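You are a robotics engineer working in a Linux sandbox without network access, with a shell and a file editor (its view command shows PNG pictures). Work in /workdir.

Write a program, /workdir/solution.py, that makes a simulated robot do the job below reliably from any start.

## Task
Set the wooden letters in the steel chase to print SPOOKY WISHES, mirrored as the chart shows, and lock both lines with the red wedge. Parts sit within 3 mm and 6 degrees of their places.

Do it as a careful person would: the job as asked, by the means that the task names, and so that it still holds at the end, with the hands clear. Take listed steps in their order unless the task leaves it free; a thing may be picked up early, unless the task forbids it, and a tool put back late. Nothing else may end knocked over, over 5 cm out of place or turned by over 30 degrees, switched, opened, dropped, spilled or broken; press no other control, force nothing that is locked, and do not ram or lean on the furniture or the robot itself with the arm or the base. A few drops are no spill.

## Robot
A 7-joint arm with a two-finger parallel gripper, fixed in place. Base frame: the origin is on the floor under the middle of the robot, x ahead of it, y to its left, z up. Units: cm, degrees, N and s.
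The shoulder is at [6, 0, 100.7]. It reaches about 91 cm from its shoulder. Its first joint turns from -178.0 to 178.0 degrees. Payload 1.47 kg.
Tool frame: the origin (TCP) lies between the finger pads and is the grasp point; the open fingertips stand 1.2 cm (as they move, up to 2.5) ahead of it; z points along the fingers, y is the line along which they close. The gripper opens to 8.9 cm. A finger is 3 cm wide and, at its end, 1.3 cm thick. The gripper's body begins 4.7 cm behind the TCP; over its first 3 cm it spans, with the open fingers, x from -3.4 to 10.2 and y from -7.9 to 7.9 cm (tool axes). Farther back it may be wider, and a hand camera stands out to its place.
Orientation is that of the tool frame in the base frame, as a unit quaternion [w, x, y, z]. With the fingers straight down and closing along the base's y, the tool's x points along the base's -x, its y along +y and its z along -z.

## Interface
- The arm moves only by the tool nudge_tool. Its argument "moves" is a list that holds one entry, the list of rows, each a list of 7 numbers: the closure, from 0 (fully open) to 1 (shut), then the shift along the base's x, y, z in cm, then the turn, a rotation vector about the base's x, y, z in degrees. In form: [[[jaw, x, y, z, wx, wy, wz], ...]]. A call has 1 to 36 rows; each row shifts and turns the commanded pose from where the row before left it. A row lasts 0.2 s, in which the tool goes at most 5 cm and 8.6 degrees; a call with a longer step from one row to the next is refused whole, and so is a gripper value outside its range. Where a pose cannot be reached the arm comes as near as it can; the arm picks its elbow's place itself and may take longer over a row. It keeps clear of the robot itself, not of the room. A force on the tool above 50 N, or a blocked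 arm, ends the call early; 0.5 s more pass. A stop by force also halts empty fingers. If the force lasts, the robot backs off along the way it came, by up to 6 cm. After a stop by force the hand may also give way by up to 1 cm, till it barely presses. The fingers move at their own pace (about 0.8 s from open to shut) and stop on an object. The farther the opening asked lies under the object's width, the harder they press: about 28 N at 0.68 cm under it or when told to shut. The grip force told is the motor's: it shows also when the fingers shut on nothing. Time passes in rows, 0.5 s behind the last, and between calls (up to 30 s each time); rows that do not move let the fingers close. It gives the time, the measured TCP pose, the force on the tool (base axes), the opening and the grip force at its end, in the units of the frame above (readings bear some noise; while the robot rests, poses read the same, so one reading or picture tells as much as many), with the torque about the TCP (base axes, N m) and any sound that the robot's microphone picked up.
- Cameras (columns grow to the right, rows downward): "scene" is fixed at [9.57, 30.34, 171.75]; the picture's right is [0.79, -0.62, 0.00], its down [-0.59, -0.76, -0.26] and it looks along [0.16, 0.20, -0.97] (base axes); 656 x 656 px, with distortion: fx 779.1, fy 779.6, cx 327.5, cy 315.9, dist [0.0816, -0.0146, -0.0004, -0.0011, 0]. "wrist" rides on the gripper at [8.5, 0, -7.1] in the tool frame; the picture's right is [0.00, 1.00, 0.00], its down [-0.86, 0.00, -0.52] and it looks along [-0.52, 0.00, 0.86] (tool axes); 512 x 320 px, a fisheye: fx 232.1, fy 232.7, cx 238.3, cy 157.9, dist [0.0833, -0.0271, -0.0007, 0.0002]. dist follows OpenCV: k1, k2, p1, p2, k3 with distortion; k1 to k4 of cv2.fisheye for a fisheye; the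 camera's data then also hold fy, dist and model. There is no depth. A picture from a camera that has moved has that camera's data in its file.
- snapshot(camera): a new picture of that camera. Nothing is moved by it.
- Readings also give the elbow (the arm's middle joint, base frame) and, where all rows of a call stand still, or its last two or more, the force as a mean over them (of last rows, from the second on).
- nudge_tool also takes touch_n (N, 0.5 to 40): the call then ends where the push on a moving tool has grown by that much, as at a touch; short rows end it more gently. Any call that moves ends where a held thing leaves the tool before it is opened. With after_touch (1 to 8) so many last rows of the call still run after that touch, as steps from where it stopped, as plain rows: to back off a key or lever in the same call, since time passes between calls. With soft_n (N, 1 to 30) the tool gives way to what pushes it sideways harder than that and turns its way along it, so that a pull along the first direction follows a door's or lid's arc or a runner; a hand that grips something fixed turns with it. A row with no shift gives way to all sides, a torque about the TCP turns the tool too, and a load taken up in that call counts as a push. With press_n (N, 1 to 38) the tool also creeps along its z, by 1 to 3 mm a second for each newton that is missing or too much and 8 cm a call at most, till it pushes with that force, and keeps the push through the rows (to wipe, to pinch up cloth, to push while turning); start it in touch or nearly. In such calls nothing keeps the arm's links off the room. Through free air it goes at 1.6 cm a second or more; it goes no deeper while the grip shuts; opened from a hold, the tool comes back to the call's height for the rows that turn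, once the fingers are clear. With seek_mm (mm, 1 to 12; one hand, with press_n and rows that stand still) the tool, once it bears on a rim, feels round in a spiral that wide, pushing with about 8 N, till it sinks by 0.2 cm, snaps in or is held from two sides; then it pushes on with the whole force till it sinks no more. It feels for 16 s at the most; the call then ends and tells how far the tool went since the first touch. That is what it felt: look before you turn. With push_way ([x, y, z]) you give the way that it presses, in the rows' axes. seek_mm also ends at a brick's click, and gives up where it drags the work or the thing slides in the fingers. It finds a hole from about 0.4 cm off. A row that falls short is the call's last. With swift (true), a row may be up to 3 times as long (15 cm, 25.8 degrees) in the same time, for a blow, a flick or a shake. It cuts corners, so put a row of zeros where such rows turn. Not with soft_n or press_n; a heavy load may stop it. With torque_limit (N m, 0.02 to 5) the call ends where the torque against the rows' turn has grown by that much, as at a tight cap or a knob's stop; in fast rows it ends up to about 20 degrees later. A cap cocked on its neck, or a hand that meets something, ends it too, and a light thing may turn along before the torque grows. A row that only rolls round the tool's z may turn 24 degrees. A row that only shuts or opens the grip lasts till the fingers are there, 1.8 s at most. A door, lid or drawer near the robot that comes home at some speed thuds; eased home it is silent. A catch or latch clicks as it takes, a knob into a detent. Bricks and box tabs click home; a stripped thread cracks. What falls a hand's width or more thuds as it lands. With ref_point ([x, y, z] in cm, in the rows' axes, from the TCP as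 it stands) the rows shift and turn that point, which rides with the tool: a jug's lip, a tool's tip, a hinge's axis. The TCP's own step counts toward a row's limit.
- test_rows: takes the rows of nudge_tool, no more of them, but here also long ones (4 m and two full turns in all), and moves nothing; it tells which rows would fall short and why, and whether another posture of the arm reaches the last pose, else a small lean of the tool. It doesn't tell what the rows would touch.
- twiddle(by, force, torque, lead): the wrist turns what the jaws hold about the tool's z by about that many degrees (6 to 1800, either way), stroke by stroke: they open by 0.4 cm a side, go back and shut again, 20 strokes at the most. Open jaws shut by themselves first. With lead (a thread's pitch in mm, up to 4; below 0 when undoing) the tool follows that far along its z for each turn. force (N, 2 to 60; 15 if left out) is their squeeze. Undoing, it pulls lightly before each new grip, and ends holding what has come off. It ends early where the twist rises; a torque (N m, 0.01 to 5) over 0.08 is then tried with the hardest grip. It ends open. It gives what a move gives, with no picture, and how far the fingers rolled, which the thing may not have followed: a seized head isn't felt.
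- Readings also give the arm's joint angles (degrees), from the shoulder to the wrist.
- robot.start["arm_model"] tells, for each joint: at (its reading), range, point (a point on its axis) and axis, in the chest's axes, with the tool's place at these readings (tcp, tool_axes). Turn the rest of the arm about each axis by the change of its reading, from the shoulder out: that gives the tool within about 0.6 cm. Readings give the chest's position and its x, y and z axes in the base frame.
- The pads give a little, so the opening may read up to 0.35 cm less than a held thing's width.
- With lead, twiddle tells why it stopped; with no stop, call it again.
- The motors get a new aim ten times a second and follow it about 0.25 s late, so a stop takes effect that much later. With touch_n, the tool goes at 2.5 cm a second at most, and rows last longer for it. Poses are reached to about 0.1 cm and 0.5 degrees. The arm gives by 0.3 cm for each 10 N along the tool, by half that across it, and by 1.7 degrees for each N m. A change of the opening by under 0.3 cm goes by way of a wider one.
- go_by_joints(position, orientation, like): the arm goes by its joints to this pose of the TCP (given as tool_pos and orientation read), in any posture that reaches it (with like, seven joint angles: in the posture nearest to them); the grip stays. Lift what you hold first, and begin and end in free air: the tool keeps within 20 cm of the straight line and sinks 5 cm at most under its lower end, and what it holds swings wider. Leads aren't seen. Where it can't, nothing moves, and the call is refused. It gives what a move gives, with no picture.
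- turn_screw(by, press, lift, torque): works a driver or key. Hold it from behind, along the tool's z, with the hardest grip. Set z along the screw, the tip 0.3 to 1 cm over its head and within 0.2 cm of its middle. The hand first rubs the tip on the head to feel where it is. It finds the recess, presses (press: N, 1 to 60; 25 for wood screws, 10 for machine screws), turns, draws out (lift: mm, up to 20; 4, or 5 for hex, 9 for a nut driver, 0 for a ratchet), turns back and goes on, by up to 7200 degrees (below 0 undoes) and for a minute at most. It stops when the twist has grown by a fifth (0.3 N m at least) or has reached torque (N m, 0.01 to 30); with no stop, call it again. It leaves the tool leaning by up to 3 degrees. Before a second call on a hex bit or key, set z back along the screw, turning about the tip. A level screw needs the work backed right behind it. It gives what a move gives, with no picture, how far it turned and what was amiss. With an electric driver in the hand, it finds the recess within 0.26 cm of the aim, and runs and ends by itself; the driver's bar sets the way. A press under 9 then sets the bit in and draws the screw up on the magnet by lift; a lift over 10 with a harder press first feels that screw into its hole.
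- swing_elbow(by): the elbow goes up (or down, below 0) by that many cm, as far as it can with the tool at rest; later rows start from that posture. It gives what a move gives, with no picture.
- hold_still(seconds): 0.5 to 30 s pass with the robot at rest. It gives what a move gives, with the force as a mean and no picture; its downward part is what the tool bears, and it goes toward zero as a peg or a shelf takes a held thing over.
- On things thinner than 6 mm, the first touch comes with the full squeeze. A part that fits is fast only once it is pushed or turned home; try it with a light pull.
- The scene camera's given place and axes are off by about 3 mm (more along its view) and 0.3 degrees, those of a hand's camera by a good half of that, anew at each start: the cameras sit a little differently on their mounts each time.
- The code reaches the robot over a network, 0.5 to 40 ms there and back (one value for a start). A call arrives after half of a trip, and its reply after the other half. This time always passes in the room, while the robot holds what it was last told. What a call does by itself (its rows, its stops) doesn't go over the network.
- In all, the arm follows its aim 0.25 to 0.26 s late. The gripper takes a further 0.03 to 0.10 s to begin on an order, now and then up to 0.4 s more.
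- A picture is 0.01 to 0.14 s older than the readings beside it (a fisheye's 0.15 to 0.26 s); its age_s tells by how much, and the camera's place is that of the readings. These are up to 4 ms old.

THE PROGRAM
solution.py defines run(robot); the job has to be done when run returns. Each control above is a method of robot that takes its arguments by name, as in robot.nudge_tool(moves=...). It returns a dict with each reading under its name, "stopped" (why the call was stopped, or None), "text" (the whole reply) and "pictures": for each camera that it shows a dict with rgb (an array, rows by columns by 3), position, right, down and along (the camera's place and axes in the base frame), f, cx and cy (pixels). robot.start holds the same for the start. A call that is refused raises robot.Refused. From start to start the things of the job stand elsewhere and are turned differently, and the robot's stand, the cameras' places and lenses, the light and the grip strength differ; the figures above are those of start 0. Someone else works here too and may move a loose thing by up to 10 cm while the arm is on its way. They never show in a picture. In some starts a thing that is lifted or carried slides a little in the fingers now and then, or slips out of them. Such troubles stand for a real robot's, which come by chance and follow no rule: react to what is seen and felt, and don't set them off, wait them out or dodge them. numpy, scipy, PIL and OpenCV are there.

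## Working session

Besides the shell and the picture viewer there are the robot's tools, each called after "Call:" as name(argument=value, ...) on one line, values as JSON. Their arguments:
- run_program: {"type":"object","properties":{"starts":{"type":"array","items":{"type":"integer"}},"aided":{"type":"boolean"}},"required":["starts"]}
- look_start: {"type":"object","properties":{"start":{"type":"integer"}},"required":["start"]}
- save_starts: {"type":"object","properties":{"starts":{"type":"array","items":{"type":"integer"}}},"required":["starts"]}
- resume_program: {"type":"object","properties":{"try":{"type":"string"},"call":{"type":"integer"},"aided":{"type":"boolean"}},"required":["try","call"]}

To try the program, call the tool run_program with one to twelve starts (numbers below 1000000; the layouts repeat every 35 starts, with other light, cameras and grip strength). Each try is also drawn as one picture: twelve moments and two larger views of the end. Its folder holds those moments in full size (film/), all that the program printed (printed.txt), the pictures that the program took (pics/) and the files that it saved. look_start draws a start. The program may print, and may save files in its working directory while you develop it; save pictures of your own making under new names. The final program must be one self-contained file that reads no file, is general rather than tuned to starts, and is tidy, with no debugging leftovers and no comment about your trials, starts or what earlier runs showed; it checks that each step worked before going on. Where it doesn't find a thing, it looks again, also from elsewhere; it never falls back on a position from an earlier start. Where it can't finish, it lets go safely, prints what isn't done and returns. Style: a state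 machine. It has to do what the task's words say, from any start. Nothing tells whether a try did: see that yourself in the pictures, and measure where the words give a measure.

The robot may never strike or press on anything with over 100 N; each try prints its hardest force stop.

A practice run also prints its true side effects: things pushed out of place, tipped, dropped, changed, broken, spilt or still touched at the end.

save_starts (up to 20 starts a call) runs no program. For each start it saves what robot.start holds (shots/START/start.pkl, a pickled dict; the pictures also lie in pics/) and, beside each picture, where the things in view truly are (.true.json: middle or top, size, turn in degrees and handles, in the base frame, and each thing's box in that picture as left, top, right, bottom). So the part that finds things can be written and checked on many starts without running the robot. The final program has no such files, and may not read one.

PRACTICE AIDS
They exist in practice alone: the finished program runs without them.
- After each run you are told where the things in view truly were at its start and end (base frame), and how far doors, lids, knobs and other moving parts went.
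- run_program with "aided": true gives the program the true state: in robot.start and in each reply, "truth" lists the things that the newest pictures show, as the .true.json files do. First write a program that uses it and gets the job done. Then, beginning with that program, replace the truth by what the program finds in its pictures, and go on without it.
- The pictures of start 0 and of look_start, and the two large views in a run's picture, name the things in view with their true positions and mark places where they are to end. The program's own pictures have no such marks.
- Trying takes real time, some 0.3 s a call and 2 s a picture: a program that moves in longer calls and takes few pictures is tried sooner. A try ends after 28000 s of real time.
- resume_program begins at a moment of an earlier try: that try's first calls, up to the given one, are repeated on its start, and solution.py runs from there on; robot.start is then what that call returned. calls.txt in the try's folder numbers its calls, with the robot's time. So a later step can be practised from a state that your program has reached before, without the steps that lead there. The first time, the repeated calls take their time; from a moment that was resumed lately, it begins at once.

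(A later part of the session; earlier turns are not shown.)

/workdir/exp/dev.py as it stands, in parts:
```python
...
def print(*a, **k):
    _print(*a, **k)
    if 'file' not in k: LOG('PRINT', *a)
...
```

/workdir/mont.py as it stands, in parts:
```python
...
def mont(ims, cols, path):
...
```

Call:
run_program(starts=[300,303,306,309,312,315,318,321,324,327,330,333], aided=false)

```text
start 300: the program ran to its end; ended at 747 s after 441 calls; force stops 0; side effects: none; picture: runs/035_start300/film.png
truly, at the start (base frame, cm): letter s block middle [53.3, 38.4, 76.2], turned 118.0 degrees; letter p block middle [32.9, 36.4, 76.2], turned -86.0 degrees; letter o block middle [42.1, 52.0, 76.2], turned 138.0 degrees; letter o block middle [27.3, 63.4, 76.2], turned 155.0 degrees; letter k block middle [42.0, 36.5, 76.2], turned 38.0 degrees; letter y block middle [35.9, 58.3, 76.2], turned -173.0 degrees; letter w block middle [37.4, 47.1, 76.2], turned -31.0 degrees; letter i block middle [49.0, 47.3, 76.2], turned 1.0 degrees; letter s block middle [38.7, 40.9, 76.2], turned 16.0 degrees; letter h block middle [43.5, 44.2, 76.2], turned -27.0 degrees; letter e block middle [27.8, 49.7, 76.2], turned -90.0 degrees; letter s block middle [20.6, 49.0, 76.2], turned 106.0 degrees; locking wedge middle [41.3, 23.0, 75.8], turned 81.0 degrees; pen pot middle [48.4, 60.5, 79.9], turned 135.0 degrees; desk lamp middle [67.5, 59.7, 97.8], turned 135.0 degrees
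truly, at the end (base frame, cm): letter s block middle [11.0, 61.1, 76.7], turned -44.0 degrees; letter p block middle [20.4, 58.3, 76.7], turned -45.0 degrees; letter o block middle [17.5, 61.2, 76.7], turned 135.0 degrees; letter o block middle [19.0, 59.8, 76.7], turned -45.0 degrees; letter k block middle [16.0, 62.8, 76.7], turned -45.0 degrees; letter y block middle [14.4, 64.2, 76.7], turned -45.0 degrees; letter w block middle [18.0, 54.1, 76.7], turned -45.0 degrees; letter i block middle [16.4, 55.6, 76.7], turned 135.0 degrees; letter s block middle [21.7, 56.9, 76.7], turned -45.0 degrees; letter h block middle [13.8, 58.2, 76.7], turned -45.0 degrees; letter e block middle [12.3, 59.7, 76.7], turned -45.0 degrees; letter s block middle [15.3, 56.7, 76.7], turned -45.0 degrees; locking wedge middle [11.4, 63.9, 77.5], turned -45.0 degrees; type chart middle [15.0, 76.0, 83.1], turned -25.0 degrees; pen pot middle [48.4, 60.5, 79.9], turned 135.0 degrees; mounted word stamp middle [38.7, 85.9, 76.1], turned 177.0 degrees
truly, parts that move: desk lamp switch slides from 0 (shut) to 2 (open) mm: -0 at the start, -0 to -0 on the way, -0 at the end
SPOOKY WISHES is set and locked.

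start 303: the program ran to its end; ended at 1323 s after 763 calls; force stops 0; side effects: none; picture: runs/035_start303/film.png
truly, at the start (base frame, cm): letter s block middle [29.3, 48.0, 76.2], turned -47.0 degrees; letter p block middle [31.0, 55.0, 76.2], turned 170.0 degrees; letter o block middle [50.9, 47.9, 76.2], turned 99.0 degrees; letter o block middle [38.0, 61.4, 76.2], turned -67.0 degrees; letter k block middle [27.4, 68.7, 76.2], turned -22.0 degrees; letter y block middle [42.6, 55.8, 76.2], turned -147.0 degrees; letter w block middle [18.2, 54.7, 76.2], turned 138.0 degrees; letter i block middle [36.5, 67.6, 76.2], turned -145.0 degrees; letter s block middle [31.4, 71.8, 76.2], turned -107.0 degrees; letter h block middle [36.2, 46.8, 76.2], turned -93.0 degrees; letter e block middle [29.0, 60.8, 76.2], turned 39.0 degrees; letter s block middle [32.4, 41.8, 76.2], turned -57.0 degrees; locking wedge middle [44.9, 39.9, 77.4], turned -45.0 degrees
truly, at the end (base frame, cm): letter s block middle [15.3, 63.8, 76.7], turned -45.0 degrees; letter p block middle [20.4, 65.4, 76.7], turned -45.0 degrees; letter o block middle [17.5, 68.3, 76.7], turned -45.0 degrees; letter o block middle [19.0, 66.8, 76.7], turned -45.0 degrees; letter k block middle [16.0, 69.9, 76.7], turned -45.0 degrees; letter y block middle [14.5, 71.4, 76.7], turned -45.0 degrees; letter w block middle [18.0, 61.2, 76.7], turned -45.0 degrees; letter i block middle [16.4, 62.7, 76.7], turned 135.0 degrees; letter s block middle [11.0, 68.1, 76.7], turned -45.0 degrees; letter h block middle [13.8, 65.3, 76.7], turned -45.0 degrees; letter e block middle [12.3, 66.8, 76.7], turned -45.0 degrees; letter s block middle [21.8, 64.1, 76.7], turned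 -45.0 degrees; locking wedge middle [11.4, 71.1, 77.5], turned -45.0 degrees; type chart middle [17.9, 83.0, 83.1], turned -32.0 degrees; pen pot middle [48.4, 67.5, 79.9], turned 135.0 degrees; mounted word stamp middle [38.7, 93.0, 76.1], turned 177.0 degrees
truly, parts that move: desk lamp switch slides from 0 (shut) to 2 (open) mm: -0 at the start, -0 to -0 on the way, -0 at the end; swing lid turns from 0 (shut) to 80 (open) degrees: 0 at the start, 0 to 0 on the way, 0 at the end
approach: Y is not where it was seen
check: not seen in place: S H
check: not seen in place: I
check: not seen in place: W I
SPOOKY WISHES is set and locked.

start 306: the program ran to its end; ended at 558 s after 351 calls; force stops 0; side effects: none; picture: runs/035_start306/film.png
truly, at the start (base frame, cm): letter s block middle [40.0, 37.6, 76.2], turned 77.0 degrees; letter p block middle [60.3, 34.2, 76.2], turned 80.0 degrees; letter o block middle [54.3, 39.9, 76.2], turned -159.0 degrees; letter o block middle [44.7, 32.0, 76.2], turned -101.0 degrees; letter k block middle [36.1, 47.8, 76.2], turned -21.0 degrees; letter y block middle [37.1, 42.2, 76.2], turned 111.0 degrees; letter w block middle [48.2, 38.8, 76.2], turned -51.0 degrees; letter i block middle [53.7, 48.3, 76.2], turned -82.0 degrees; letter s block middle [40.0, 52.8, 76.2], turned -100.0 degrees; letter h block middle [44.4, 45.0, 76.2], turned 49.0 degrees; letter e block middle [48.4, 24.4, 76.2], turned -104.0 degrees; letter s block middle [46.6, 54.1, 76.2], turned 47.0 degrees; locking wedge middle [55.8, 22.6, 77.0], turned -38.0 degrees; type chart middle [34.4, 70.7, 83.1], turned -41.0 degrees
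truly, at the end (base frame, cm): letter s block middle [32.4, 53.4, 76.7], turned -45.0 degrees; letter p block middle [31.1, 54.8, 76.7], turned -45.0 degrees; letter o block middle [28.1, 57.7, 76.7], turned -45.0 degrees; letter o block middle [29.6, 56.2, 76.7], turned -45.0 degrees; letter k block middle [26.5, 59.2, 76.7], turned -45.0 degrees; letter y block middle [25.0, 60.7, 76.7], turned -45.0 degrees; letter w block middle [28.5, 50.5, 76.7], turned -45.0 degrees; letter i block middle [27.0, 52.1, 76.7], turned -45.0 degrees; letter s block middle [25.9, 53.2, 76.7], turned -45.0 degrees; letter h block middle [24.4, 54.7, 76.7], turned 135.0 degrees; letter e block middle [23.0, 56.2, 76.7], turned -45.0 degrees; letter s block middle [21.6, 57.5, 76.7], turned -45.0 degrees; locking wedge middle [22.0, 60.4, 77.5], turned -45.0 degrees; type chart middle [34.4, 70.7, 83.1], turned -41.0 degrees; pen pot middle [59.0, 56.9, 79.9], turned 135.0 degrees; eraser middle [63.6, 65.1, 75.6], turned 155.0 degrees
truly, parts that move: desk lamp switch slides from 0 (shut) to 2 (open) mm: -0 at the start, -0 to -0 on the way, -0 at the end
SPOOKY WISHES is set and locked.

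start 309: the program ran to its end; ended at 633 s after 379 calls; force stops 0; side effects: none; picture: runs/035_start309/film.png
truly, at the start (base frame, cm): letter s block middle [25.6, 33.1, 76.2], turned 76.0 degrees; letter p block middle [29.1, 44.1, 76.2], turned 8.0 degrees; letter o block middle [37.7, 44.0, 76.2], turned 61.0 degrees; letter o block middle [39.1, 48.9, 76.2], turned -127.0 degrees; letter k block middle [31.1, 51.2, 76.2], turned -21.0 degrees; letter y block middle [33.8, 56.3, 76.2], turned 112.0 degrees; letter w block middle [44.1, 38.9, 76.2], turned 143.0 degrees; letter i block middle [25.4, 39.9, 76.2], turned 142.0 degrees; letter s block middle [14.3, 47.0, 76.2], turned -69.0 degrees; letter h block middle [23.8, 48.1, 76.2], turned -84.0 degrees; letter e block middle [27.3, 55.8, 76.2], turned 1.0 degrees; letter s block middle [36.2, 37.0, 76.2], turned -68.0 degrees; locking wedge middle [33.2, 28.2, 77.0], turned 41.0 degrees; desk lamp middle [60.4, 59.7, 97.8], turned 135.0 degrees; desk lamp switch middle [52.0, 57.9, 77.2], slid to -0.0 (shut 0.0, open 0.2); pen pot middle [41.4, 60.5, 79.9], turned 135.0 degrees
truly, at the end (base frame, cm): letter s block middle [14.7, 57.0, 76.7], turned -45.0 degrees; letter p block middle [13.3, 58.3, 76.7], turned -45.0 degrees; letter o block middle [10.5, 61.2, 76.7], turned 135.0 degrees; letter o block middle [11.9, 59.7, 76.7], turned -45.0 degrees; letter k block middle [8.9, 62.8, 76.7], turned -45.0 degrees; letter y block middle [7.3, 64.2, 76.7], turned -45.0 degrees; letter w block middle [10.9, 54.1, 76.7], turned -45.0 degrees; letter i block middle [9.4, 55.7, 76.7], turned 135.0 degrees; letter s block middle [8.3, 56.8, 76.7], turned -45.0 degrees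; letter h block middle [6.8, 58.2, 76.7], turned -45.0 degrees; letter e block middle [5.3, 59.7, 76.7], turned -45.0 degrees; letter s block middle [3.9, 61.0, 76.7], turned -45.0 degrees; locking wedge middle [4.4, 64.0, 77.5], turned 135.0 degrees; type chart middle [16.6, 70.5, 83.1], turned -40.0 degrees; pen pot middle [41.4, 60.5, 79.9], turned 135.0 degrees; mounted word stamp middle [31.6, 85.9, 76.1], turned 177.0 degrees
truly, parts that move: desk lamp switch slides from 0 (shut) to 2 (open) mm: -0 at the start, -0 to -0 on the way, -0 at the end
SPOOKY WISHES is set and locked.

start 312: the program ran to its end; ended at 832 s after 474 calls; force stops 0; side effects: none; picture: runs/035_start312/film.png
truly, at the start (base frame, cm): letter s block middle [80.4, 9.3, 76.2], turned -175.0 degrees; letter p block middle [61.4, 15.1, 76.2], turned -107.0 degrees; letter o block middle [64.2, 8.1, 76.2], turned -156.0 degrees; letter o block middle [75.1, -15.2, 76.2], turned -131.0 degrees; letter k block middle [61.0, -6.5, 76.2], turned 85.0 degrees; letter y block middle [77.8, -4.0, 76.2], turned 34.0 degrees; letter w block middle [72.6, -8.1, 76.2], turned 19.0 degrees; letter i block middle [69.8, -17.4, 76.2], turned -134.0 degrees; letter s block middle [63.5, 2.9, 76.2], turned 83.0 degrees; letter h block middle [70.2, -1.0, 76.2], turned 93.0 degrees; letter e block middle [59.3, 7.9, 76.2], turned 160.0 degrees; letter s block middle [72.7, 8.5, 76.2], turned 125.0 degrees; locking wedge middle [65.0, -13.5, 77.4], turned -90.0 degrees
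truly, at the end (base frame, cm): letter s block middle [60.9, 30.4, 76.7], turned -90.0 degrees; letter p block middle [65.6, 21.8, 76.7], turned -90.0 degrees; letter o block middle [65.6, 23.8, 76.7], turned 90.0 degrees; letter o block middle [65.7, 25.9, 76.7], turned -90.0 degrees; letter k block middle [65.6, 28.1, 76.7], turned -90.0 degrees; letter y block middle [65.7, 30.2, 76.7], turned -90.0 degrees; letter w block middle [60.9, 20.6, 76.7], turned -90.0 degrees; letter i block middle [61.0, 22.8, 76.7], turned -90.0 degrees; letter s block middle [65.6, 19.9, 76.7], turned -90.0 degrees; letter h block middle [61.0, 26.4, 76.7], turned 90.0 degrees; letter e block middle [60.9, 28.5, 76.7], turned -90.0 degrees; letter s block middle [61.0, 24.3, 76.7], turned -90.0 degrees; locking wedge middle [63.4, 32.0, 77.5], turned 90.0 degrees; type chart middle [77.7, 26.4, 83.1], turned -116.0 degrees; pen pot middle [87.0, 3.5, 79.9], turned 90.0 degrees; mounted word stamp middle [98.1, 28.4, 76.1], turned 132.0 degrees
truly, parts that move: desk lamp switch slides from 0 (shut) to 2 (open) mm: -0 at the start, -0 to -0 on the way, -0 at the end
bring: the arm was stopped on its way
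grasp: the arm was stopped on its way
SPOOKY WISHES is set and locked.

start 315: the program ran to its end; ended at 989 s after 557 calls; force stops 0; side effects: none; picture: runs/035_start315/film.png
truly, at the start (base frame, cm): letter s block middle [32.0, 42.9, 76.2], turned 135.0 degrees; letter p block middle [39.2, 52.6, 76.2], turned 106.0 degrees; letter o block middle [37.9, 64.2, 76.2], turned -40.0 degrees; letter o block middle [37.2, 40.9, 76.2], turned -156.0 degrees; letter k block middle [36.4, 56.6, 76.2], turned 55.0 degrees; letter y block middle [21.0, 52.9, 76.2], turned 39.0 degrees; letter w block middle [53.0, 49.0, 76.2], turned 176.0 degrees; letter i block middle [35.3, 68.5, 76.2], turned 122.0 degrees; letter s block middle [22.5, 58.1, 76.2], turned 51.0 degrees; letter h block middle [28.0, 56.5, 76.2], turned 158.0 degrees; letter e block middle [32.7, 61.2, 76.2], turned 66.0 degrees; letter s block middle [30.0, 49.5, 76.2], turned 74.0 degrees; locking wedge middle [44.2, 48.1, 77.0], turned 93.0 degrees
truly, at the end (base frame, cm): letter s block middle [21.8, 64.1, 76.7], turned -45.0 degrees; letter p block middle [20.4, 65.4, 76.7], turned -45.0 degrees; letter o block middle [19.0, 66.8, 76.7], turned -45.0 degrees; letter o block middle [17.5, 68.3, 76.7], turned 135.0 degrees; letter k block middle [16.0, 69.9, 76.7], turned -45.0 degrees; letter y block middle [14.4, 71.4, 76.7], turned -45.0 degrees; letter w block middle [17.9, 61.1, 76.7], turned -45.0 degrees; letter i block middle [16.4, 62.7, 76.7], turned -45.0 degrees; letter s block middle [15.3, 63.8, 76.7], turned -45.0 degrees; letter h block middle [13.8, 65.3, 76.7], turned -45.0 degrees; letter e block middle [12.3, 66.8, 76.7], turned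 -45.0 degrees; letter s block middle [11.1, 68.1, 76.7], turned -45.0 degrees; locking wedge middle [11.5, 71.1, 77.5], turned 135.0 degrees; type chart middle [21.0, 79.8, 83.1], turned -33.0 degrees; pen pot middle [48.4, 67.5, 79.9], turned 135.0 degrees; mounted word stamp middle [38.7, 93.0, 76.1], turned 177.0 degrees
truly, parts that move: desk lamp switch slides from 0 (shut) to 2 (open) mm: -0 at the start, -0 to -0 on the way, -0 at the end
bring: S has slipped
recover: the arm was stopped on its way
bring: the arm was stopped on its way
bring: the arm was stopped on its way
SPOOKY WISHES is set and locked.

start 318: the program ran to its end; ended at 737 s after 433 calls; force stops 0; side effects: none; picture: runs/035_start318/film.png
truly, at the start (base frame, cm): letter s block middle [66.2, 10.1, 76.2], turned 140.0 degrees; letter p block middle [45.8, 25.9, 76.2], turned -8.0 degrees; letter o block middle [67.9, 15.2, 76.2], turned 83.0 degrees; letter o block middle [48.3, 34.8, 76.2], turned 88.0 degrees; letter k block middle [48.4, 11.2, 76.2], turned 127.0 degrees; letter y block middle [55.2, 29.3, 76.2], turned -4.0 degrees; letter w block middle [59.7, 20.0, 76.2], turned 134.0 degrees; letter i block middle [61.0, 14.5, 76.2], turned 69.0 degrees; letter s block middle [48.4, 20.8, 76.2], turned -87.0 degrees; letter h block middle [67.2, 28.3, 76.2], turned -151.0 degrees; letter e block middle [60.4, 28.3, 76.2], turned 42.0 degrees; letter s block middle [66.7, 21.3, 76.2], turned -120.0 degrees; locking wedge middle [65.5, 3.5, 77.0], turned 133.0 degrees; type chart middle [68.4, 51.6, 83.1], turned -81.0 degrees
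truly, at the end (base frame, cm): letter s block middle [55.7, 39.9, 76.7], turned -90.0 degrees; letter p block middle [55.7, 41.8, 76.7], turned -90.0 degrees; letter o block middle [55.6, 45.9, 76.7], turned 90.0 degrees; letter o block middle [55.6, 43.8, 76.7], turned 90.0 degrees; letter k block middle [55.7, 48.1, 76.7], turned -90.0 degrees; letter y block middle [55.6, 50.3, 76.7], turned -90.0 degrees; letter w block middle [51.0, 40.6, 76.7], turned -90.0 degrees; letter i block middle [51.0, 42.8, 76.7], turned -90.0 degrees; letter s block middle [51.0, 44.3, 76.7], turned -90.0 degrees; letter h block middle [50.9, 46.4, 76.7], turned -90.0 degrees; letter e block middle [50.9, 48.5, 76.7], turned -90.0 degrees; letter s block middle [51.0, 50.4, 76.7], turned -90.0 degrees; locking wedge middle [53.3, 52.2, 77.5], turned -90.0 degrees; type chart middle [68.4, 51.6, 83.1], turned -81.0 degrees; pen pot middle [77.0, 23.5, 79.9], turned 90.0 degrees; mounted word stamp middle [88.1, 48.4, 76.1], turned 132.0 degrees
truly, parts that move: desk lamp switch slides from 0 (shut) to 2 (open) mm: -0 at the start, -0 to -0 on the way, -0 at the end
grasp: the fingers did not close on W
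SPOOKY WISHES is set and locked.

start 321: the program ran to its end; ended at 734 s after 445 calls; force stops 0; side effects: none; picture: runs/035_start321/film.png
truly, at the start (base frame, cm): letter s block middle [47.4, 43.7, 76.2], turned -119.0 degrees; letter p block middle [49.9, 58.9, 76.2], turned 85.0 degrees; letter o block middle [48.5, 32.3, 76.2], turned 44.0 degrees; letter o block middle [66.5, 43.1, 76.2], turned -49.0 degrees; letter k block middle [61.3, 46.7, 76.2], turned -74.0 degrees; letter y block middle [52.8, 54.7, 76.2], turned -57.0 degrees; letter w block middle [54.8, 48.1, 76.2], turned 67.0 degrees; letter i block middle [47.1, 52.4, 76.2], turned -158.0 degrees; letter s block middle [37.4, 55.9, 76.2], turned -43.0 degrees; letter h block middle [35.0, 51.6, 76.2], turned -144.0 degrees; letter e block middle [40.3, 50.0, 76.2], turned -39.0 degrees; letter s block middle [39.1, 43.2, 76.2], turned -121.0 degrees; locking wedge middle [55.5, 36.4, 77.4], turned -45.0 degrees
truly, at the end (base frame, cm): letter s block middle [32.4, 60.5, 76.7], turned -45.0 degrees; letter p block middle [31.1, 61.9, 76.7], turned -45.0 degrees; letter o block middle [29.6, 63.3, 76.7], turned -45.0 degrees; letter o block middle [28.1, 64.7, 76.7], turned -45.0 degrees; letter k block middle [26.6, 66.3, 76.7], turned -45.0 degrees; letter y block middle [25.1, 67.8, 76.7], turned -45.0 degrees; letter w block middle [28.5, 57.6, 76.7], turned -45.0 degrees; letter i block middle [27.0, 59.1, 76.7], turned -45.0 degrees; letter s block middle [25.9, 60.3, 76.7], turned -45.0 degrees; letter h block middle [24.4, 61.8, 76.7], turned 135.0 degrees; letter e block middle [22.9, 63.2, 76.7], turned -45.0 degrees; letter s block middle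 [21.7, 64.6, 76.7], turned -45.0 degrees; locking wedge middle [22.1, 67.5, 77.5], turned -45.0 degrees; type chart middle [34.4, 70.5, 83.1], turned -47.0 degrees; pen pot middle [59.0, 64.0, 79.9], turned 135.0 degrees; mounted word stamp middle [49.3, 89.4, 76.1], turned 177.0 degrees
truly, parts that move: desk lamp switch slides from 0 (shut) to 2 (open) mm: -0 at the start, -0 to -0 on the way, -0 at the end
grasp: the fingers did not close on S
grasp: the arm was stopped on its way
SPOOKY WISHES is set and locked.

start 324: the program ran to its end; ended at 591 s after 363 calls; force stops 0; side effects: none; picture: runs/035_start324/film.png
truly, at the start (base frame, cm): letter s block middle [43.3, 48.1, 76.2], turned 73.0 degrees; letter p block middle [36.7, 25.8, 76.2], turned 120.0 degrees; letter o block middle [42.4, 18.8, 76.2], turned -123.0 degrees; letter o block middle [24.5, 39.1, 76.2], turned 65.0 degrees; letter k block middle [41.3, 31.5, 76.2], turned 133.0 degrees; letter y block middle [50.1, 37.4, 76.2], turned 14.0 degrees; letter w block middle [36.9, 41.0, 76.2], turned -171.0 degrees; letter i block middle [27.4, 49.5, 76.2], turned -160.0 degrees; letter s block middle [25.5, 45.7, 76.2], turned -134.0 degrees; letter h block middle [33.1, 35.1, 76.2], turned -59.0 degrees; letter e block middle [37.9, 53.0, 76.2], turned 41.0 degrees; letter s block middle [14.7, 43.4, 76.2], turned -32.0 degrees; locking wedge middle [44.9, 25.8, 77.4], turned -45.0 degrees; type chart middle [21.7, 67.6, 83.1], turned -58.0 degrees
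truly, at the end (base frame, cm): letter s block middle [21.8, 49.9, 76.7], turned -45.0 degrees; letter p block middle [20.4, 51.2, 76.7], turned -45.0 degrees; letter o block middle [17.5, 54.2, 76.7], turned 135.0 degrees; letter o block middle [19.0, 52.7, 76.7], turned 135.0 degrees; letter k block middle [16.0, 55.7, 76.7], turned -45.0 degrees; letter y block middle [14.4, 57.2, 76.7], turned -45.0 degrees; letter w block middle [18.0, 47.0, 76.7], turned -45.0 degrees; letter i block middle [16.4, 48.6, 76.7], turned -45.0 degrees; letter s block middle [11.0, 53.9, 76.7], turned -45.0 degrees; letter h block middle [13.8, 51.1, 76.7], turned -45.0 degrees; letter e block middle [12.3, 52.6, 76.7], turned -44.0 degrees; letter s block middle [15.3, 49.7, 76.7], turned -45.0 degrees; locking wedge middle [11.3, 56.9, 77.5], turned -45.0 degrees; type chart middle [21.7, 67.6, 83.1], turned -58.0 degrees; pen pot middle [48.4, 53.4, 79.9], turned 135.0 degrees; mounted word stamp middle [38.7, 78.8, 76.1], turned 177.0 degrees
truly, parts that move: desk lamp switch slides from 0 (shut) to 2 (open) mm: -0 at the start, -0 to -0 on the way, -0 at the end
SPOOKY WISHES is set and locked.

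start 327: the program ran to its end; ended at 604 s after 373 calls; force stops 0; side effects: none; picture: runs/035_start327/film.png
truly, at the start (base frame, cm): letter s block middle [57.6, 37.4, 76.2], turned -98.0 degrees; letter p block middle [29.6, 43.4, 76.2], turned -3.0 degrees; letter o block middle [46.9, 52.3, 76.2], turned -143.0 degrees; letter o block middle [47.3, 40.5, 76.2], turned -135.0 degrees; letter k block middle [52.1, 42.5, 76.2], turned -121.0 degrees; letter y block middle [22.2, 44.4, 76.2], turned -119.0 degrees; letter w block middle [31.2, 49.4, 76.2], turned -29.0 degrees; letter i block middle [50.6, 24.3, 76.2], turned -99.0 degrees; letter s block middle [41.6, 47.5, 76.2], turned -104.0 degrees; letter h block middle [37.9, 50.9, 76.2], turned 0.0 degrees; letter e block middle [43.4, 34.8, 76.2], turned 171.0 degrees; letter s block middle [36.8, 29.7, 76.2], turned -168.0 degrees; locking wedge middle [37.1, 39.4, 77.0], turned -123.0 degrees
truly, at the end (base frame, cm): letter s block middle [14.5, 57.4, 76.7], turned -45.0 degrees; letter p block middle [24.0, 54.8, 76.7], turned -45.0 degrees; letter o block middle [21.1, 57.7, 76.7], turned -45.0 degrees; letter o block middle [22.5, 56.2, 76.7], turned 135.0 degrees; letter k block middle [19.5, 59.2, 76.7], turned -45.0 degrees; letter y block middle [18.0, 60.8, 76.7], turned -45.0 degrees; letter w block middle [21.5, 50.6, 76.7], turned -45.0 degrees; letter i block middle [19.9, 52.1, 76.7], turned 135.0 degrees; letter s block middle [18.9, 53.2, 76.7], turned -45.0 degrees; letter h block middle [17.4, 54.7, 76.7], turned 135.0 degrees; letter e block middle [15.8, 56.1, 76.7], turned -45.0 degrees; letter s block middle [25.3, 53.4, 76.7], turned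 -45.0 degrees; locking wedge middle [15.0, 60.3, 77.5], turned -45.0 degrees; type chart middle [25.3, 69.6, 83.1], turned -39.0 degrees; pen pot middle [52.0, 56.9, 79.9], turned 135.0 degrees; mounted word stamp middle [42.2, 82.3, 76.1], turned 177.0 degrees
truly, parts that move: desk lamp switch slides from 0 (shut) to 2 (open) mm: -0 at the start, -0 to -0 on the way, -0 at the end; swing lid turns from 0 (shut) to 80 (open) degrees: 0 at the start, 0 to 0 on the way, 0 at the end
SPOOKY WISHES is set and locked.

start 330: the program ran to its end; ended at 939 s after 516 calls; force stops 0; side effects: none; picture: runs/035_start330/film.png
truly, at the start (base frame, cm): letter s block middle [47.8, 38.7, 76.2], turned 92.0 degrees; letter p block middle [31.0, 43.2, 76.2], turned -128.0 degrees; letter o block middle [38.7, 47.9, 76.2], turned 168.0 degrees; letter o block middle [31.2, 29.9, 76.2], turned 174.0 degrees; letter k block middle [27.4, 34.8, 76.2], turned 60.0 degrees; letter y block middle [23.8, 54.1, 76.2], turned 162.0 degrees; letter w block middle [25.2, 45.4, 76.2], turned 19.0 degrees; letter i block middle [31.0, 55.5, 76.2], turned 161.0 degrees; letter s block middle [18.5, 46.6, 76.2], turned 88.0 degrees; letter h block middle [28.2, 58.9, 76.2], turned -55.0 degrees; letter e block middle [21.6, 38.4, 76.2], turned 43.0 degrees; letter s block middle [39.1, 33.4, 76.2], turned 21.0 degrees; locking wedge middle [36.3, 39.6, 77.0], turned 94.0 degrees; type chart middle [14.1, 68.3, 83.1], turned -45.0 degrees; pen pot middle [44.9, 56.9, 79.9], turned 135.0 degrees; swing lid middle [45.5, 77.4, 88.7], turned to 0.0 degrees (shut 0.0, open 80.0)
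truly, at the end (base frame, cm): letter s block middle [7.5, 57.4, 76.7], turned -45.0 degrees; letter p block middle [16.9, 54.7, 76.7], turned -45.0 degrees; letter o block middle [15.5, 56.2, 76.7], turned 135.0 degrees; letter o block middle [14.0, 57.7, 76.7], turned -45.0 degrees; letter k block middle [12.5, 59.2, 76.7], turned -45.0 degrees; letter y block middle [10.9, 60.7, 76.7], turned -45.0 degrees; letter w block middle [14.5, 50.6, 76.7], turned -45.0 degrees; letter i block middle [12.9, 52.1, 76.7], turned 135.0 degrees; letter s block middle [11.8, 53.2, 76.7], turned -45.0 degrees; letter h block middle [10.3, 54.7, 76.7], turned -45.0 degrees; letter e block middle [8.8, 56.1, 76.7], turned -45.0 degrees; letter s block middle [18.2, 53.4, 76.7], turned -45.0 degrees; locking wedge middle [7.9, 60.3, 77.5], turned 135.0 degrees; type chart middle [14.1, 68.3, 83.1], turned -45.0 degrees; pen pot middle [44.9, 56.9, 79.9], turned 135.0 degrees; mounted word stamp middle [35.2, 82.3, 76.1], turned 177.0 degrees
truly, parts that move: swing lid turns from 0 (shut) to 80 (open) degrees: 0 at the start, 0 to 0 on the way, 0 at the end; desk lamp switch slides from 0 (shut) to 2 (open) mm: -0 at the start, -0 to -0 on the way, -0 at the end
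SPOOKY WISHES is set and locked.

start 333: the program ran to its end; ended at 570 s after 348 calls; force stops 0; side effects: none; picture: runs/035_start333/film.png
truly, at the start (base frame, cm): letter s block middle [29.2, 55.6, 76.2], turned -55.0 degrees; letter p block middle [27.1, 41.4, 76.2], turned -34.0 degrees; letter o block middle [36.3, 48.4, 76.2], turned -68.0 degrees; letter o block middle [15.0, 55.6, 76.2], turned 9.0 degrees; letter k block middle [39.2, 34.0, 76.2], turned -45.0 degrees; letter y block middle [25.2, 45.8, 76.2], turned -38.0 degrees; letter w block middle [41.1, 42.2, 76.2], turned 99.0 degrees; letter i block middle [30.7, 44.3, 76.2], turned 82.0 degrees; letter s block middle [13.0, 49.0, 76.2], turned 168.0 degrees; letter h block middle [28.3, 61.8, 76.2], turned -127.0 degrees; letter e block middle [22.8, 38.5, 76.2], turned 68.0 degrees; letter s block middle [23.7, 57.8, 76.2], turned -75.0 degrees; locking wedge middle [26.7, 50.8, 77.0], turned -127.0 degrees; desk lamp middle [56.9, 63.2, 97.8], turned 135.0 degrees
truly, at the end (base frame, cm): letter s block middle [11.1, 60.5, 76.7], turned -45.0 degrees; letter p block middle [9.8, 61.8, 76.7], turned -45.0 degrees; letter o block middle [6.9, 64.8, 76.7], turned -45.0 degrees; letter o block middle [8.4, 63.3, 76.7], turned 135.0 degrees; letter k block middle [5.3, 66.3, 76.7], turned -45.0 degrees; letter y block middle [3.8, 67.9, 76.7], turned -45.0 degrees; letter w block middle [7.3, 57.6, 76.7], turned -45.0 degrees; letter i block middle [5.8, 59.2, 76.7], turned 135.0 degrees; letter s block middle [4.7, 60.3, 76.7], turned -45.0 degrees; letter h block middle [3.2, 61.8, 76.7], turned -45.0 degrees; letter e block middle [1.7, 63.2,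 76.7], turned -45.0 degrees; letter s block middle [0.4, 64.6, 76.7], turned -45.0 degrees; locking wedge middle [0.8, 67.5, 77.5], turned -45.0 degrees; type chart middle [15.3, 74.0, 83.1], turned -23.0 degrees; pen pot middle [37.8, 64.0, 79.9], turned 135.0 degrees; mounted word stamp middle [28.1, 89.4, 76.1], turned 177.0 degrees
truly, parts that move: desk lamp switch slides from 0 (shut) to 2 (open) mm: -0 at the start, -0 to -0 on the way, -0 at the end
SPOOKY WISHES is set and locked.
```

View /workdir/runs/035_start303/film.png

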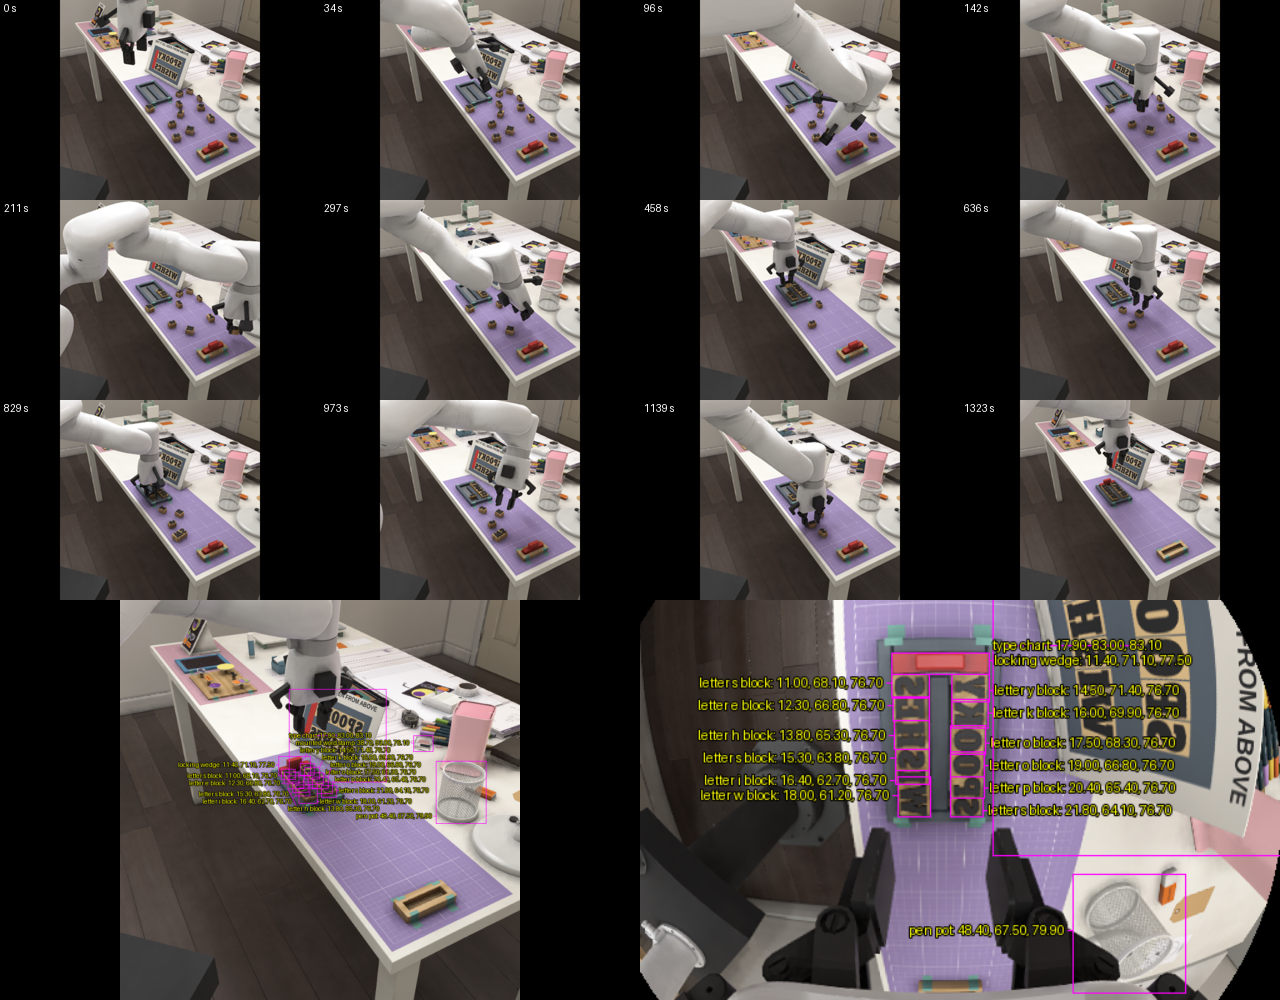

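```bash
cd /workdir; cat show.sh; cat lg.sh; ls runs/035_start303 runs/035_start303/film; ls runs/035_start303/pics | wc -l; head -30 runs/035_start303/calls.txt | cut -c1-200
```

```text
show(){ n=$(grep -nE "^ +#[0-9]+ " runs/$1/log.txt | awk -F'[# ]+' -v c=$2 '$2+0>=c{split($1,a,":"); print a[1]; exit}'); sed -n "$n,\$p" runs/$1/log.txt | grep -v " test " | head -$3 | cut -c1-${4:-150}; }
#!/bin/bash
# compact view of a log: states on one line, with notable lines kept
d=$(ls -td /workdir/runs/*$1 | head -1); echo -n "$(basename $d): "
python - $d/log.txt <<'PY'
import sys,re
out='';last=None;call=''
for l in open(sys.argv[1]):
    l=l.rstrip()
    m=re.match(r'\s+#(\d+) (\S+)',l)
    if m:
        call=m.group(1)
        if 'SHORT' in l or 'thud' in l or 'click' in l or 'above' in l or 'blocked' in l or 'left' in l or 'leave' in l: out+=' {'+re.sub(r'yaw.*J \[.*?\]','',l.strip())[:90]+'}'
        elif ' n1  ' in l and ('stopped' in l): out+='*'
        continue
    if l.startswith('PRINT'): out+=' <<#'+call+l[5:]+'>>'; continue
    if l.startswith('  slack'): out+='('+l.split()[1]+')'; continue
    if 'find_held' in l:
        q=[float(x) for x in re.findall(r'-?\d+\.\d*',l)]
        if q[0]<.68 or max(map(abs,q[1:4]))>.33 or max(map(abs,q[4:]))>.01: out+='[%.2f d%.1f,%.1f,%.1f r%.0f]'%(*q[:4],max(map(abs,q[4:])))
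        continue
    if 'read_block' in l:
        w=l.split(); out+='['+w[1]+w[2]+(' f'+w[-1] if w[2]=='S' else '')+']'; continue
    if 'find_loose' in l: out+='['+' '.join(l.split('|')[0].split()[1:])+']'; continue
    if l.startswith('  plan'):
        if last=='APPROACH':
            m=re.search(r'G \[.*?\] yaw (\S+) tilt (\S+)',l); out+='%s%d%s'%('x' if abs(abs(float(m.group(1)))-90)<45 else '|',round(float(m.group(2))),'>mat' if 'False' in l else '')
        continue
    if l.startswith('  loose'): out+=re.sub(r"[ ']|missing|\[\]",'',l[l.index('missing'):]); continue
    if l.startswith(' '): continue
    w=l.split() or ['?']; last=w[0]
    if w[0]=='APPROACH': out+='\n#'+call+' '+(w+[''])[1]+' '
    elif w[0] not in('CHOOSE','BRING','RELEASE','GRASP','SLIDE','LOCATE','SURVEY','RETIRE'): out+=' '+w[0].lower()[:3]
o=out.replace(" ins"," i").replace(" che(","(").split("\n"); res=[]; key=lambda x:re.sub(r'[\d.#]','',x)
for x in o:
    if len(res)>1 and key(x)==key(res[-1]) and '>mat' in x: continue
    res.append(x)
t=" ".join(x[:330] for x in res); t=re.sub(r' <<#\d+ bring: x>> rec','',t); t=re.sub(r' yaw[^>]*>>','>>',t)
t=re.sub(r'#\d+ (\w) \[(0\.8[5-9]|0\.9\d)\1( f0.0(0[4-9]|[1-9]\d))?\](\|-?\d+) i(\*?)\(-?0\.[012]\d\)',r'\1\5\6',t)
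t=t.replace('stopped in row','row').replace('the held thing left the tool','SLIP').replace('the arm was stopped on its way','stopped').replace('SPOOKY WISHES is set and locked.','DONE')
print(t[:1500]+(' ... '+t[-250:] if len(t)>1500 else ''))
PY
runs/035_start303:
calls.txt
film
film.png
pics
printed.txt
solution.py

runs/035_start303/film:
00_0s.png
01_34s.png
02_96s.png
03_142s.png
04_211s.png
05_297s.png
06_458s.png
07_636s.png
08_829s.png
09_973s.png
10_1139s.png
11_1323s.png
254
1 0.0 s snapshot
2 2.7 s go_by_joints
3 2.7 s snapshot
4 6.2 s nudge_tool
5 6.2 s snapshot
6 7.0 s test_rows
7 7.3 s test_rows
8 10.2 s nudge_tool
9 10.2 s snapshot
10 14.2 s test_rows
11 14.4 s test_rows
12 16.9 s nudge_tool
13 16.9 s snapshot
14 20.3 s test_rows
15 20.6 s test_rows
16 22.5 s nudge_tool
17 22.5 s snapshot
18 27.0 s test_rows
19 27.3 s test_rows
20 29.4 s nudge_tool
21 29.4 s snapshot
22 33.8 s test_rows
23 34.2 s test_rows
24 38.7 s nudge_tool
25 38.7 s snapshot
26 40.9 s test_rows
27 41.2 s test_rows
28 45.1 s nudge_tool
29 45.2 s snapshot
30 47.4 s test_rows
```

```bash
cd /workdir && cat runs/035_start303/printed.txt; ls runs/035_start303/pics | sed -n '1,6p;100,110p'; grep snapshot runs/035_start303/calls.txt | awk '{printf "%s:%d ", $1,$2}'; cat mont.py | head -30; cat runs/035_start303/pics/*_wrist.json | head -c 700
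```

```text
approach: Y is not where it was seen
check: not seen in place: S H
check: not seen in place: I
check: not seen in place: W I
SPOOKY WISHES is set and locked.
000_scene.json
000_scene.png
000_wrist.json
000_wrist.png
001_scene.json
001_scene.png
320_wrist.png
325_wrist.json
325_wrist.png
335_wrist.json
335_wrist.png
366_wrist.json
366_wrist.png
370_wrist.json
370_wrist.png
374_wrist.json
374_wrist.png
1:0 3:2 5:6 9:10 13:16 17:22 21:29 25:38 29:45 33:55 37:61 42:92 47:101 56:113 63:125 68:132 77:148 83:158 88:164 97:178 104:190 109:200 118:218 125:229 130:235 139:247 146:257 150:260 160:281 164:284 169:292 173:296 179:304 188:319 195:330 200:339 209:354 216:365 221:373 230:387 237:398 242:402 247:412 256:427 262:438 267:444 276:457 283:469 288:475 297:489 326:536 330:542 334:551 341:560 345:568 349:574 353:579 357:585 362:603 379:639 384:653 401:682 408:696 414:707 418:710 422:714 426:724 430:730 434:738 438:741 442:747 447:762 452:777 469:809 478:823 484:833 488:837 492:842 496:851 500:858 504:867 508:871 512:876 516:880 520:885 524:890 528:896 532:901 536:907 540:913 544:923 548:929 552:937 556:947 560:957 564:970 568:977 572:986 576:994 581:1032 598:1066 607:1081 616:1093 621:1099 630:1112 636:1122 641:1127 646:1132 655:1145 661:1156 666:1162 675:1180 682:1192 687:1198 696:1215 703:1226 708:1233 717:1247 726:1261 730:1268 734:1275 739:1285 748:1298 758:1313 762:1318 import cv2, numpy as np, sys
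def mont(ims, cols, path):
    h=max(i.shape[0] for i in ims); w=max(i.shape[1] for i in ims)
    rows=(len(ims)+cols-1)//cols
    M=np.zeros((rows*h,cols*w,3),np.uint8)
    for k,i in enumerate(ims):
        if i.ndim==2: i=cv2.cvtColor(i,cv2.COLOR_GRAY2BGR)
        M[k//cols*h:k//cols*h+i.shape[0],k%cols*w:k%cols*w+i.shape[1]]=i
    cv2.imwrite(path,M)
{"position": [10.35, 42.81, 112.57], "right": [-0.0, 1.0, -0.0004], "down": [0.8552, 0.0002, 0.5184], "along": [0.5184, -0.0003, -0.8552], "f": 232.1, "cx": 238.3, "cy": 157.9, "fy": 232.7, "dist": [0.0833, -0.0271, -0.0007, 0.0002], "model": "fisheye", "age_s": 0.174}{"position": [26.25, 39.18, 116.94], "right": [0.8868, -0.4622, 0.0012], "down": [-0.4617, -0.8856, 0.0511], "along": [-0.0226, -0.0458, -0.9987], "f": 232.1, "cx": 238.3, "cy": 157.9, "fy": 232.7, "dist": [0.0833, -0.0271, -0.0007, 0.0002], "model": "fisheye", "age_s": 0.172}{"position": [14.94, 67.1, 110.09], "right": [0.7101, -0.7041, -0.0002], "down": [-0.7001, -0.706, 0.1073], "along": [-0.0757, -0.076, -0.9943], "f": 232.
```

```bash
cd /workdir && ls runs/035_start303/pics/*.png | xargs -n1 basename | tr '\n' ' ' | sed 's/_wrist.png//g'; cat > vm.py <<'E'
import sys,cv2
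from mont import mont
d=sys.argv[1]; ims=[]
for c in sys.argv[3:]:
    im=cv2.imread(f'/workdir/runs/{d}/pics/{int(c):03d}_wrist.png')
    if im is None: print('no',c); continue
    cv2.putText(im,c,(5,20),0,0.7,(0,255,255),2); ims.append(im)
mont(ims,int(sys.argv[2]),'/workdir/m.png')
E
sed -n '320,470p' runs/035_start303/calls.txt | grep -v test_rows | awk '{printf "%s:%d%s ", $1,$2,substr($4,1,1)}'
```

```text
000_scene.png 000 001_scene.png 003 006 010 015 020 025 030 035 041 046 052 058 069 077 083 094 101 107 117 125 131 141 149 155 164 172 176 188 192 197 202 208 218 226 231 241 248 254 264 271 276 282 291 298 303 313 320 325 335 366 370 374 381 386 390 394 398 404 422 427 445 452 459 463 467 471 475 479 483 488 493 498 516 525 532 536 540 544 548 552 556 561 565 569 573 577 581 585 589 594 598 602 606 610 614 619 623 627 633 650 660 669 674 683 689 694 699 709 715 720 729 736 741 751 758 763 772 781 786 790 795 804 814 818 320:530n 321:531n 322:533n 325:536n 326:536s 329:542n 330:542s 333:551n 334:551s 340:560n 341:560s 344:568n 345:568s 348:574n 349:574s 352:579n 353:579s 356:585n 357:585s 359:600n 361:603n 362:603s 365:612n 366:614n 367:616n 368:617n 370:622n 371:622n 372:627n 373:628n 374:630n 378:639n 379:639s 381:649n 383:653n 384:653s 387:662n 388:664n 389:665n 390:667n 392:671n 393:672n 394:676n 395:677n 396:679n 398:681n 400:682n 401:682s 402:687n 403:689n 404:691n 405:692n 407:696n 408:696s 409:697n 410:702n 411:704n 412:705n 413:707n 414:707s 417:710n 418:710s 421:714n 422:714s 425:724n 426:724s 429:730n 430:730s 433:738n 434:738s 437:741n 438:741s 441:747n 442:747s 446:762n 447:762s 449:772n 451:777n 452:777s 455:787n 456:790n 457:791n 458:793n 460:797n 461:798n 462:802n 463:803n 464:805n 466:807n 468:809n 469:809s 
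```

```bash
cd /workdir && python vm.py 035_start303 3 445 452 459 463 467 471 475 479 483 488 493 498
```

```text
(no output)
```

View /workdir/m.png

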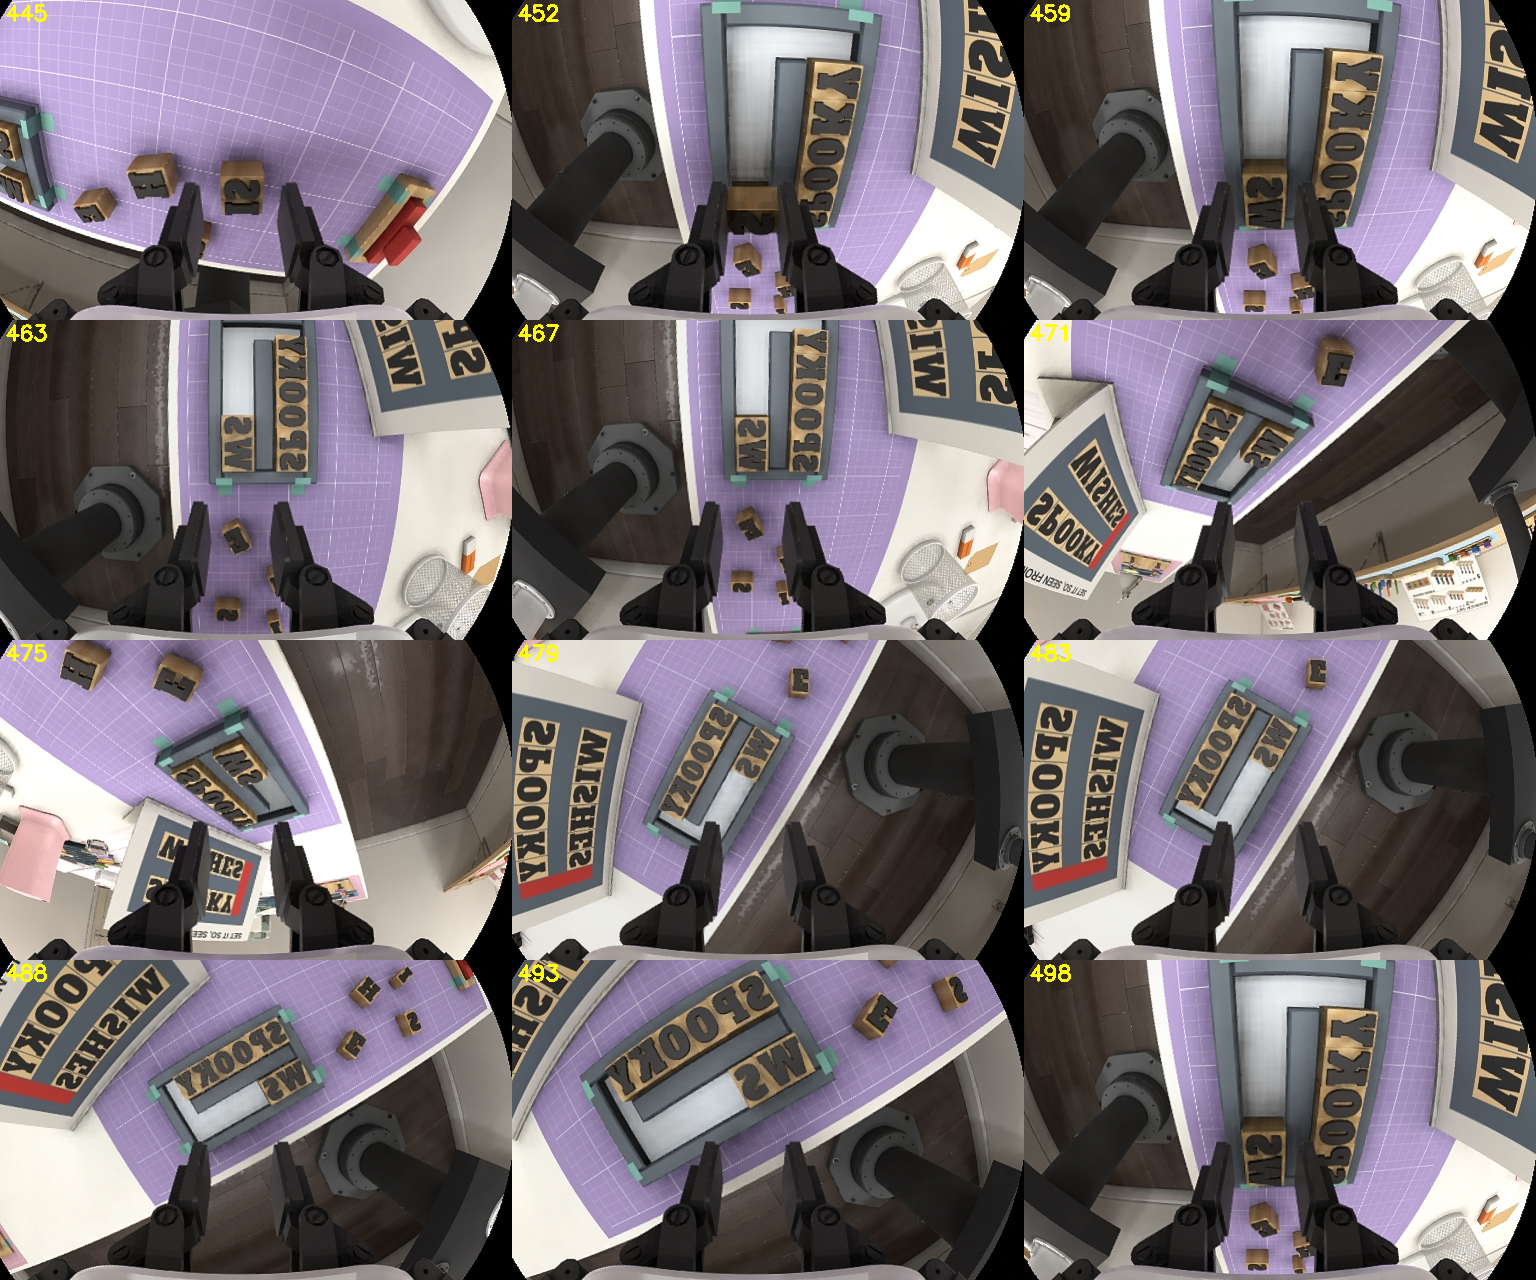

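```bash
cd /workdir && python vm.py 035_start303 3 303 313 320 325 335 366 370 374 381 404 422 427
```

```text
(no output)
```

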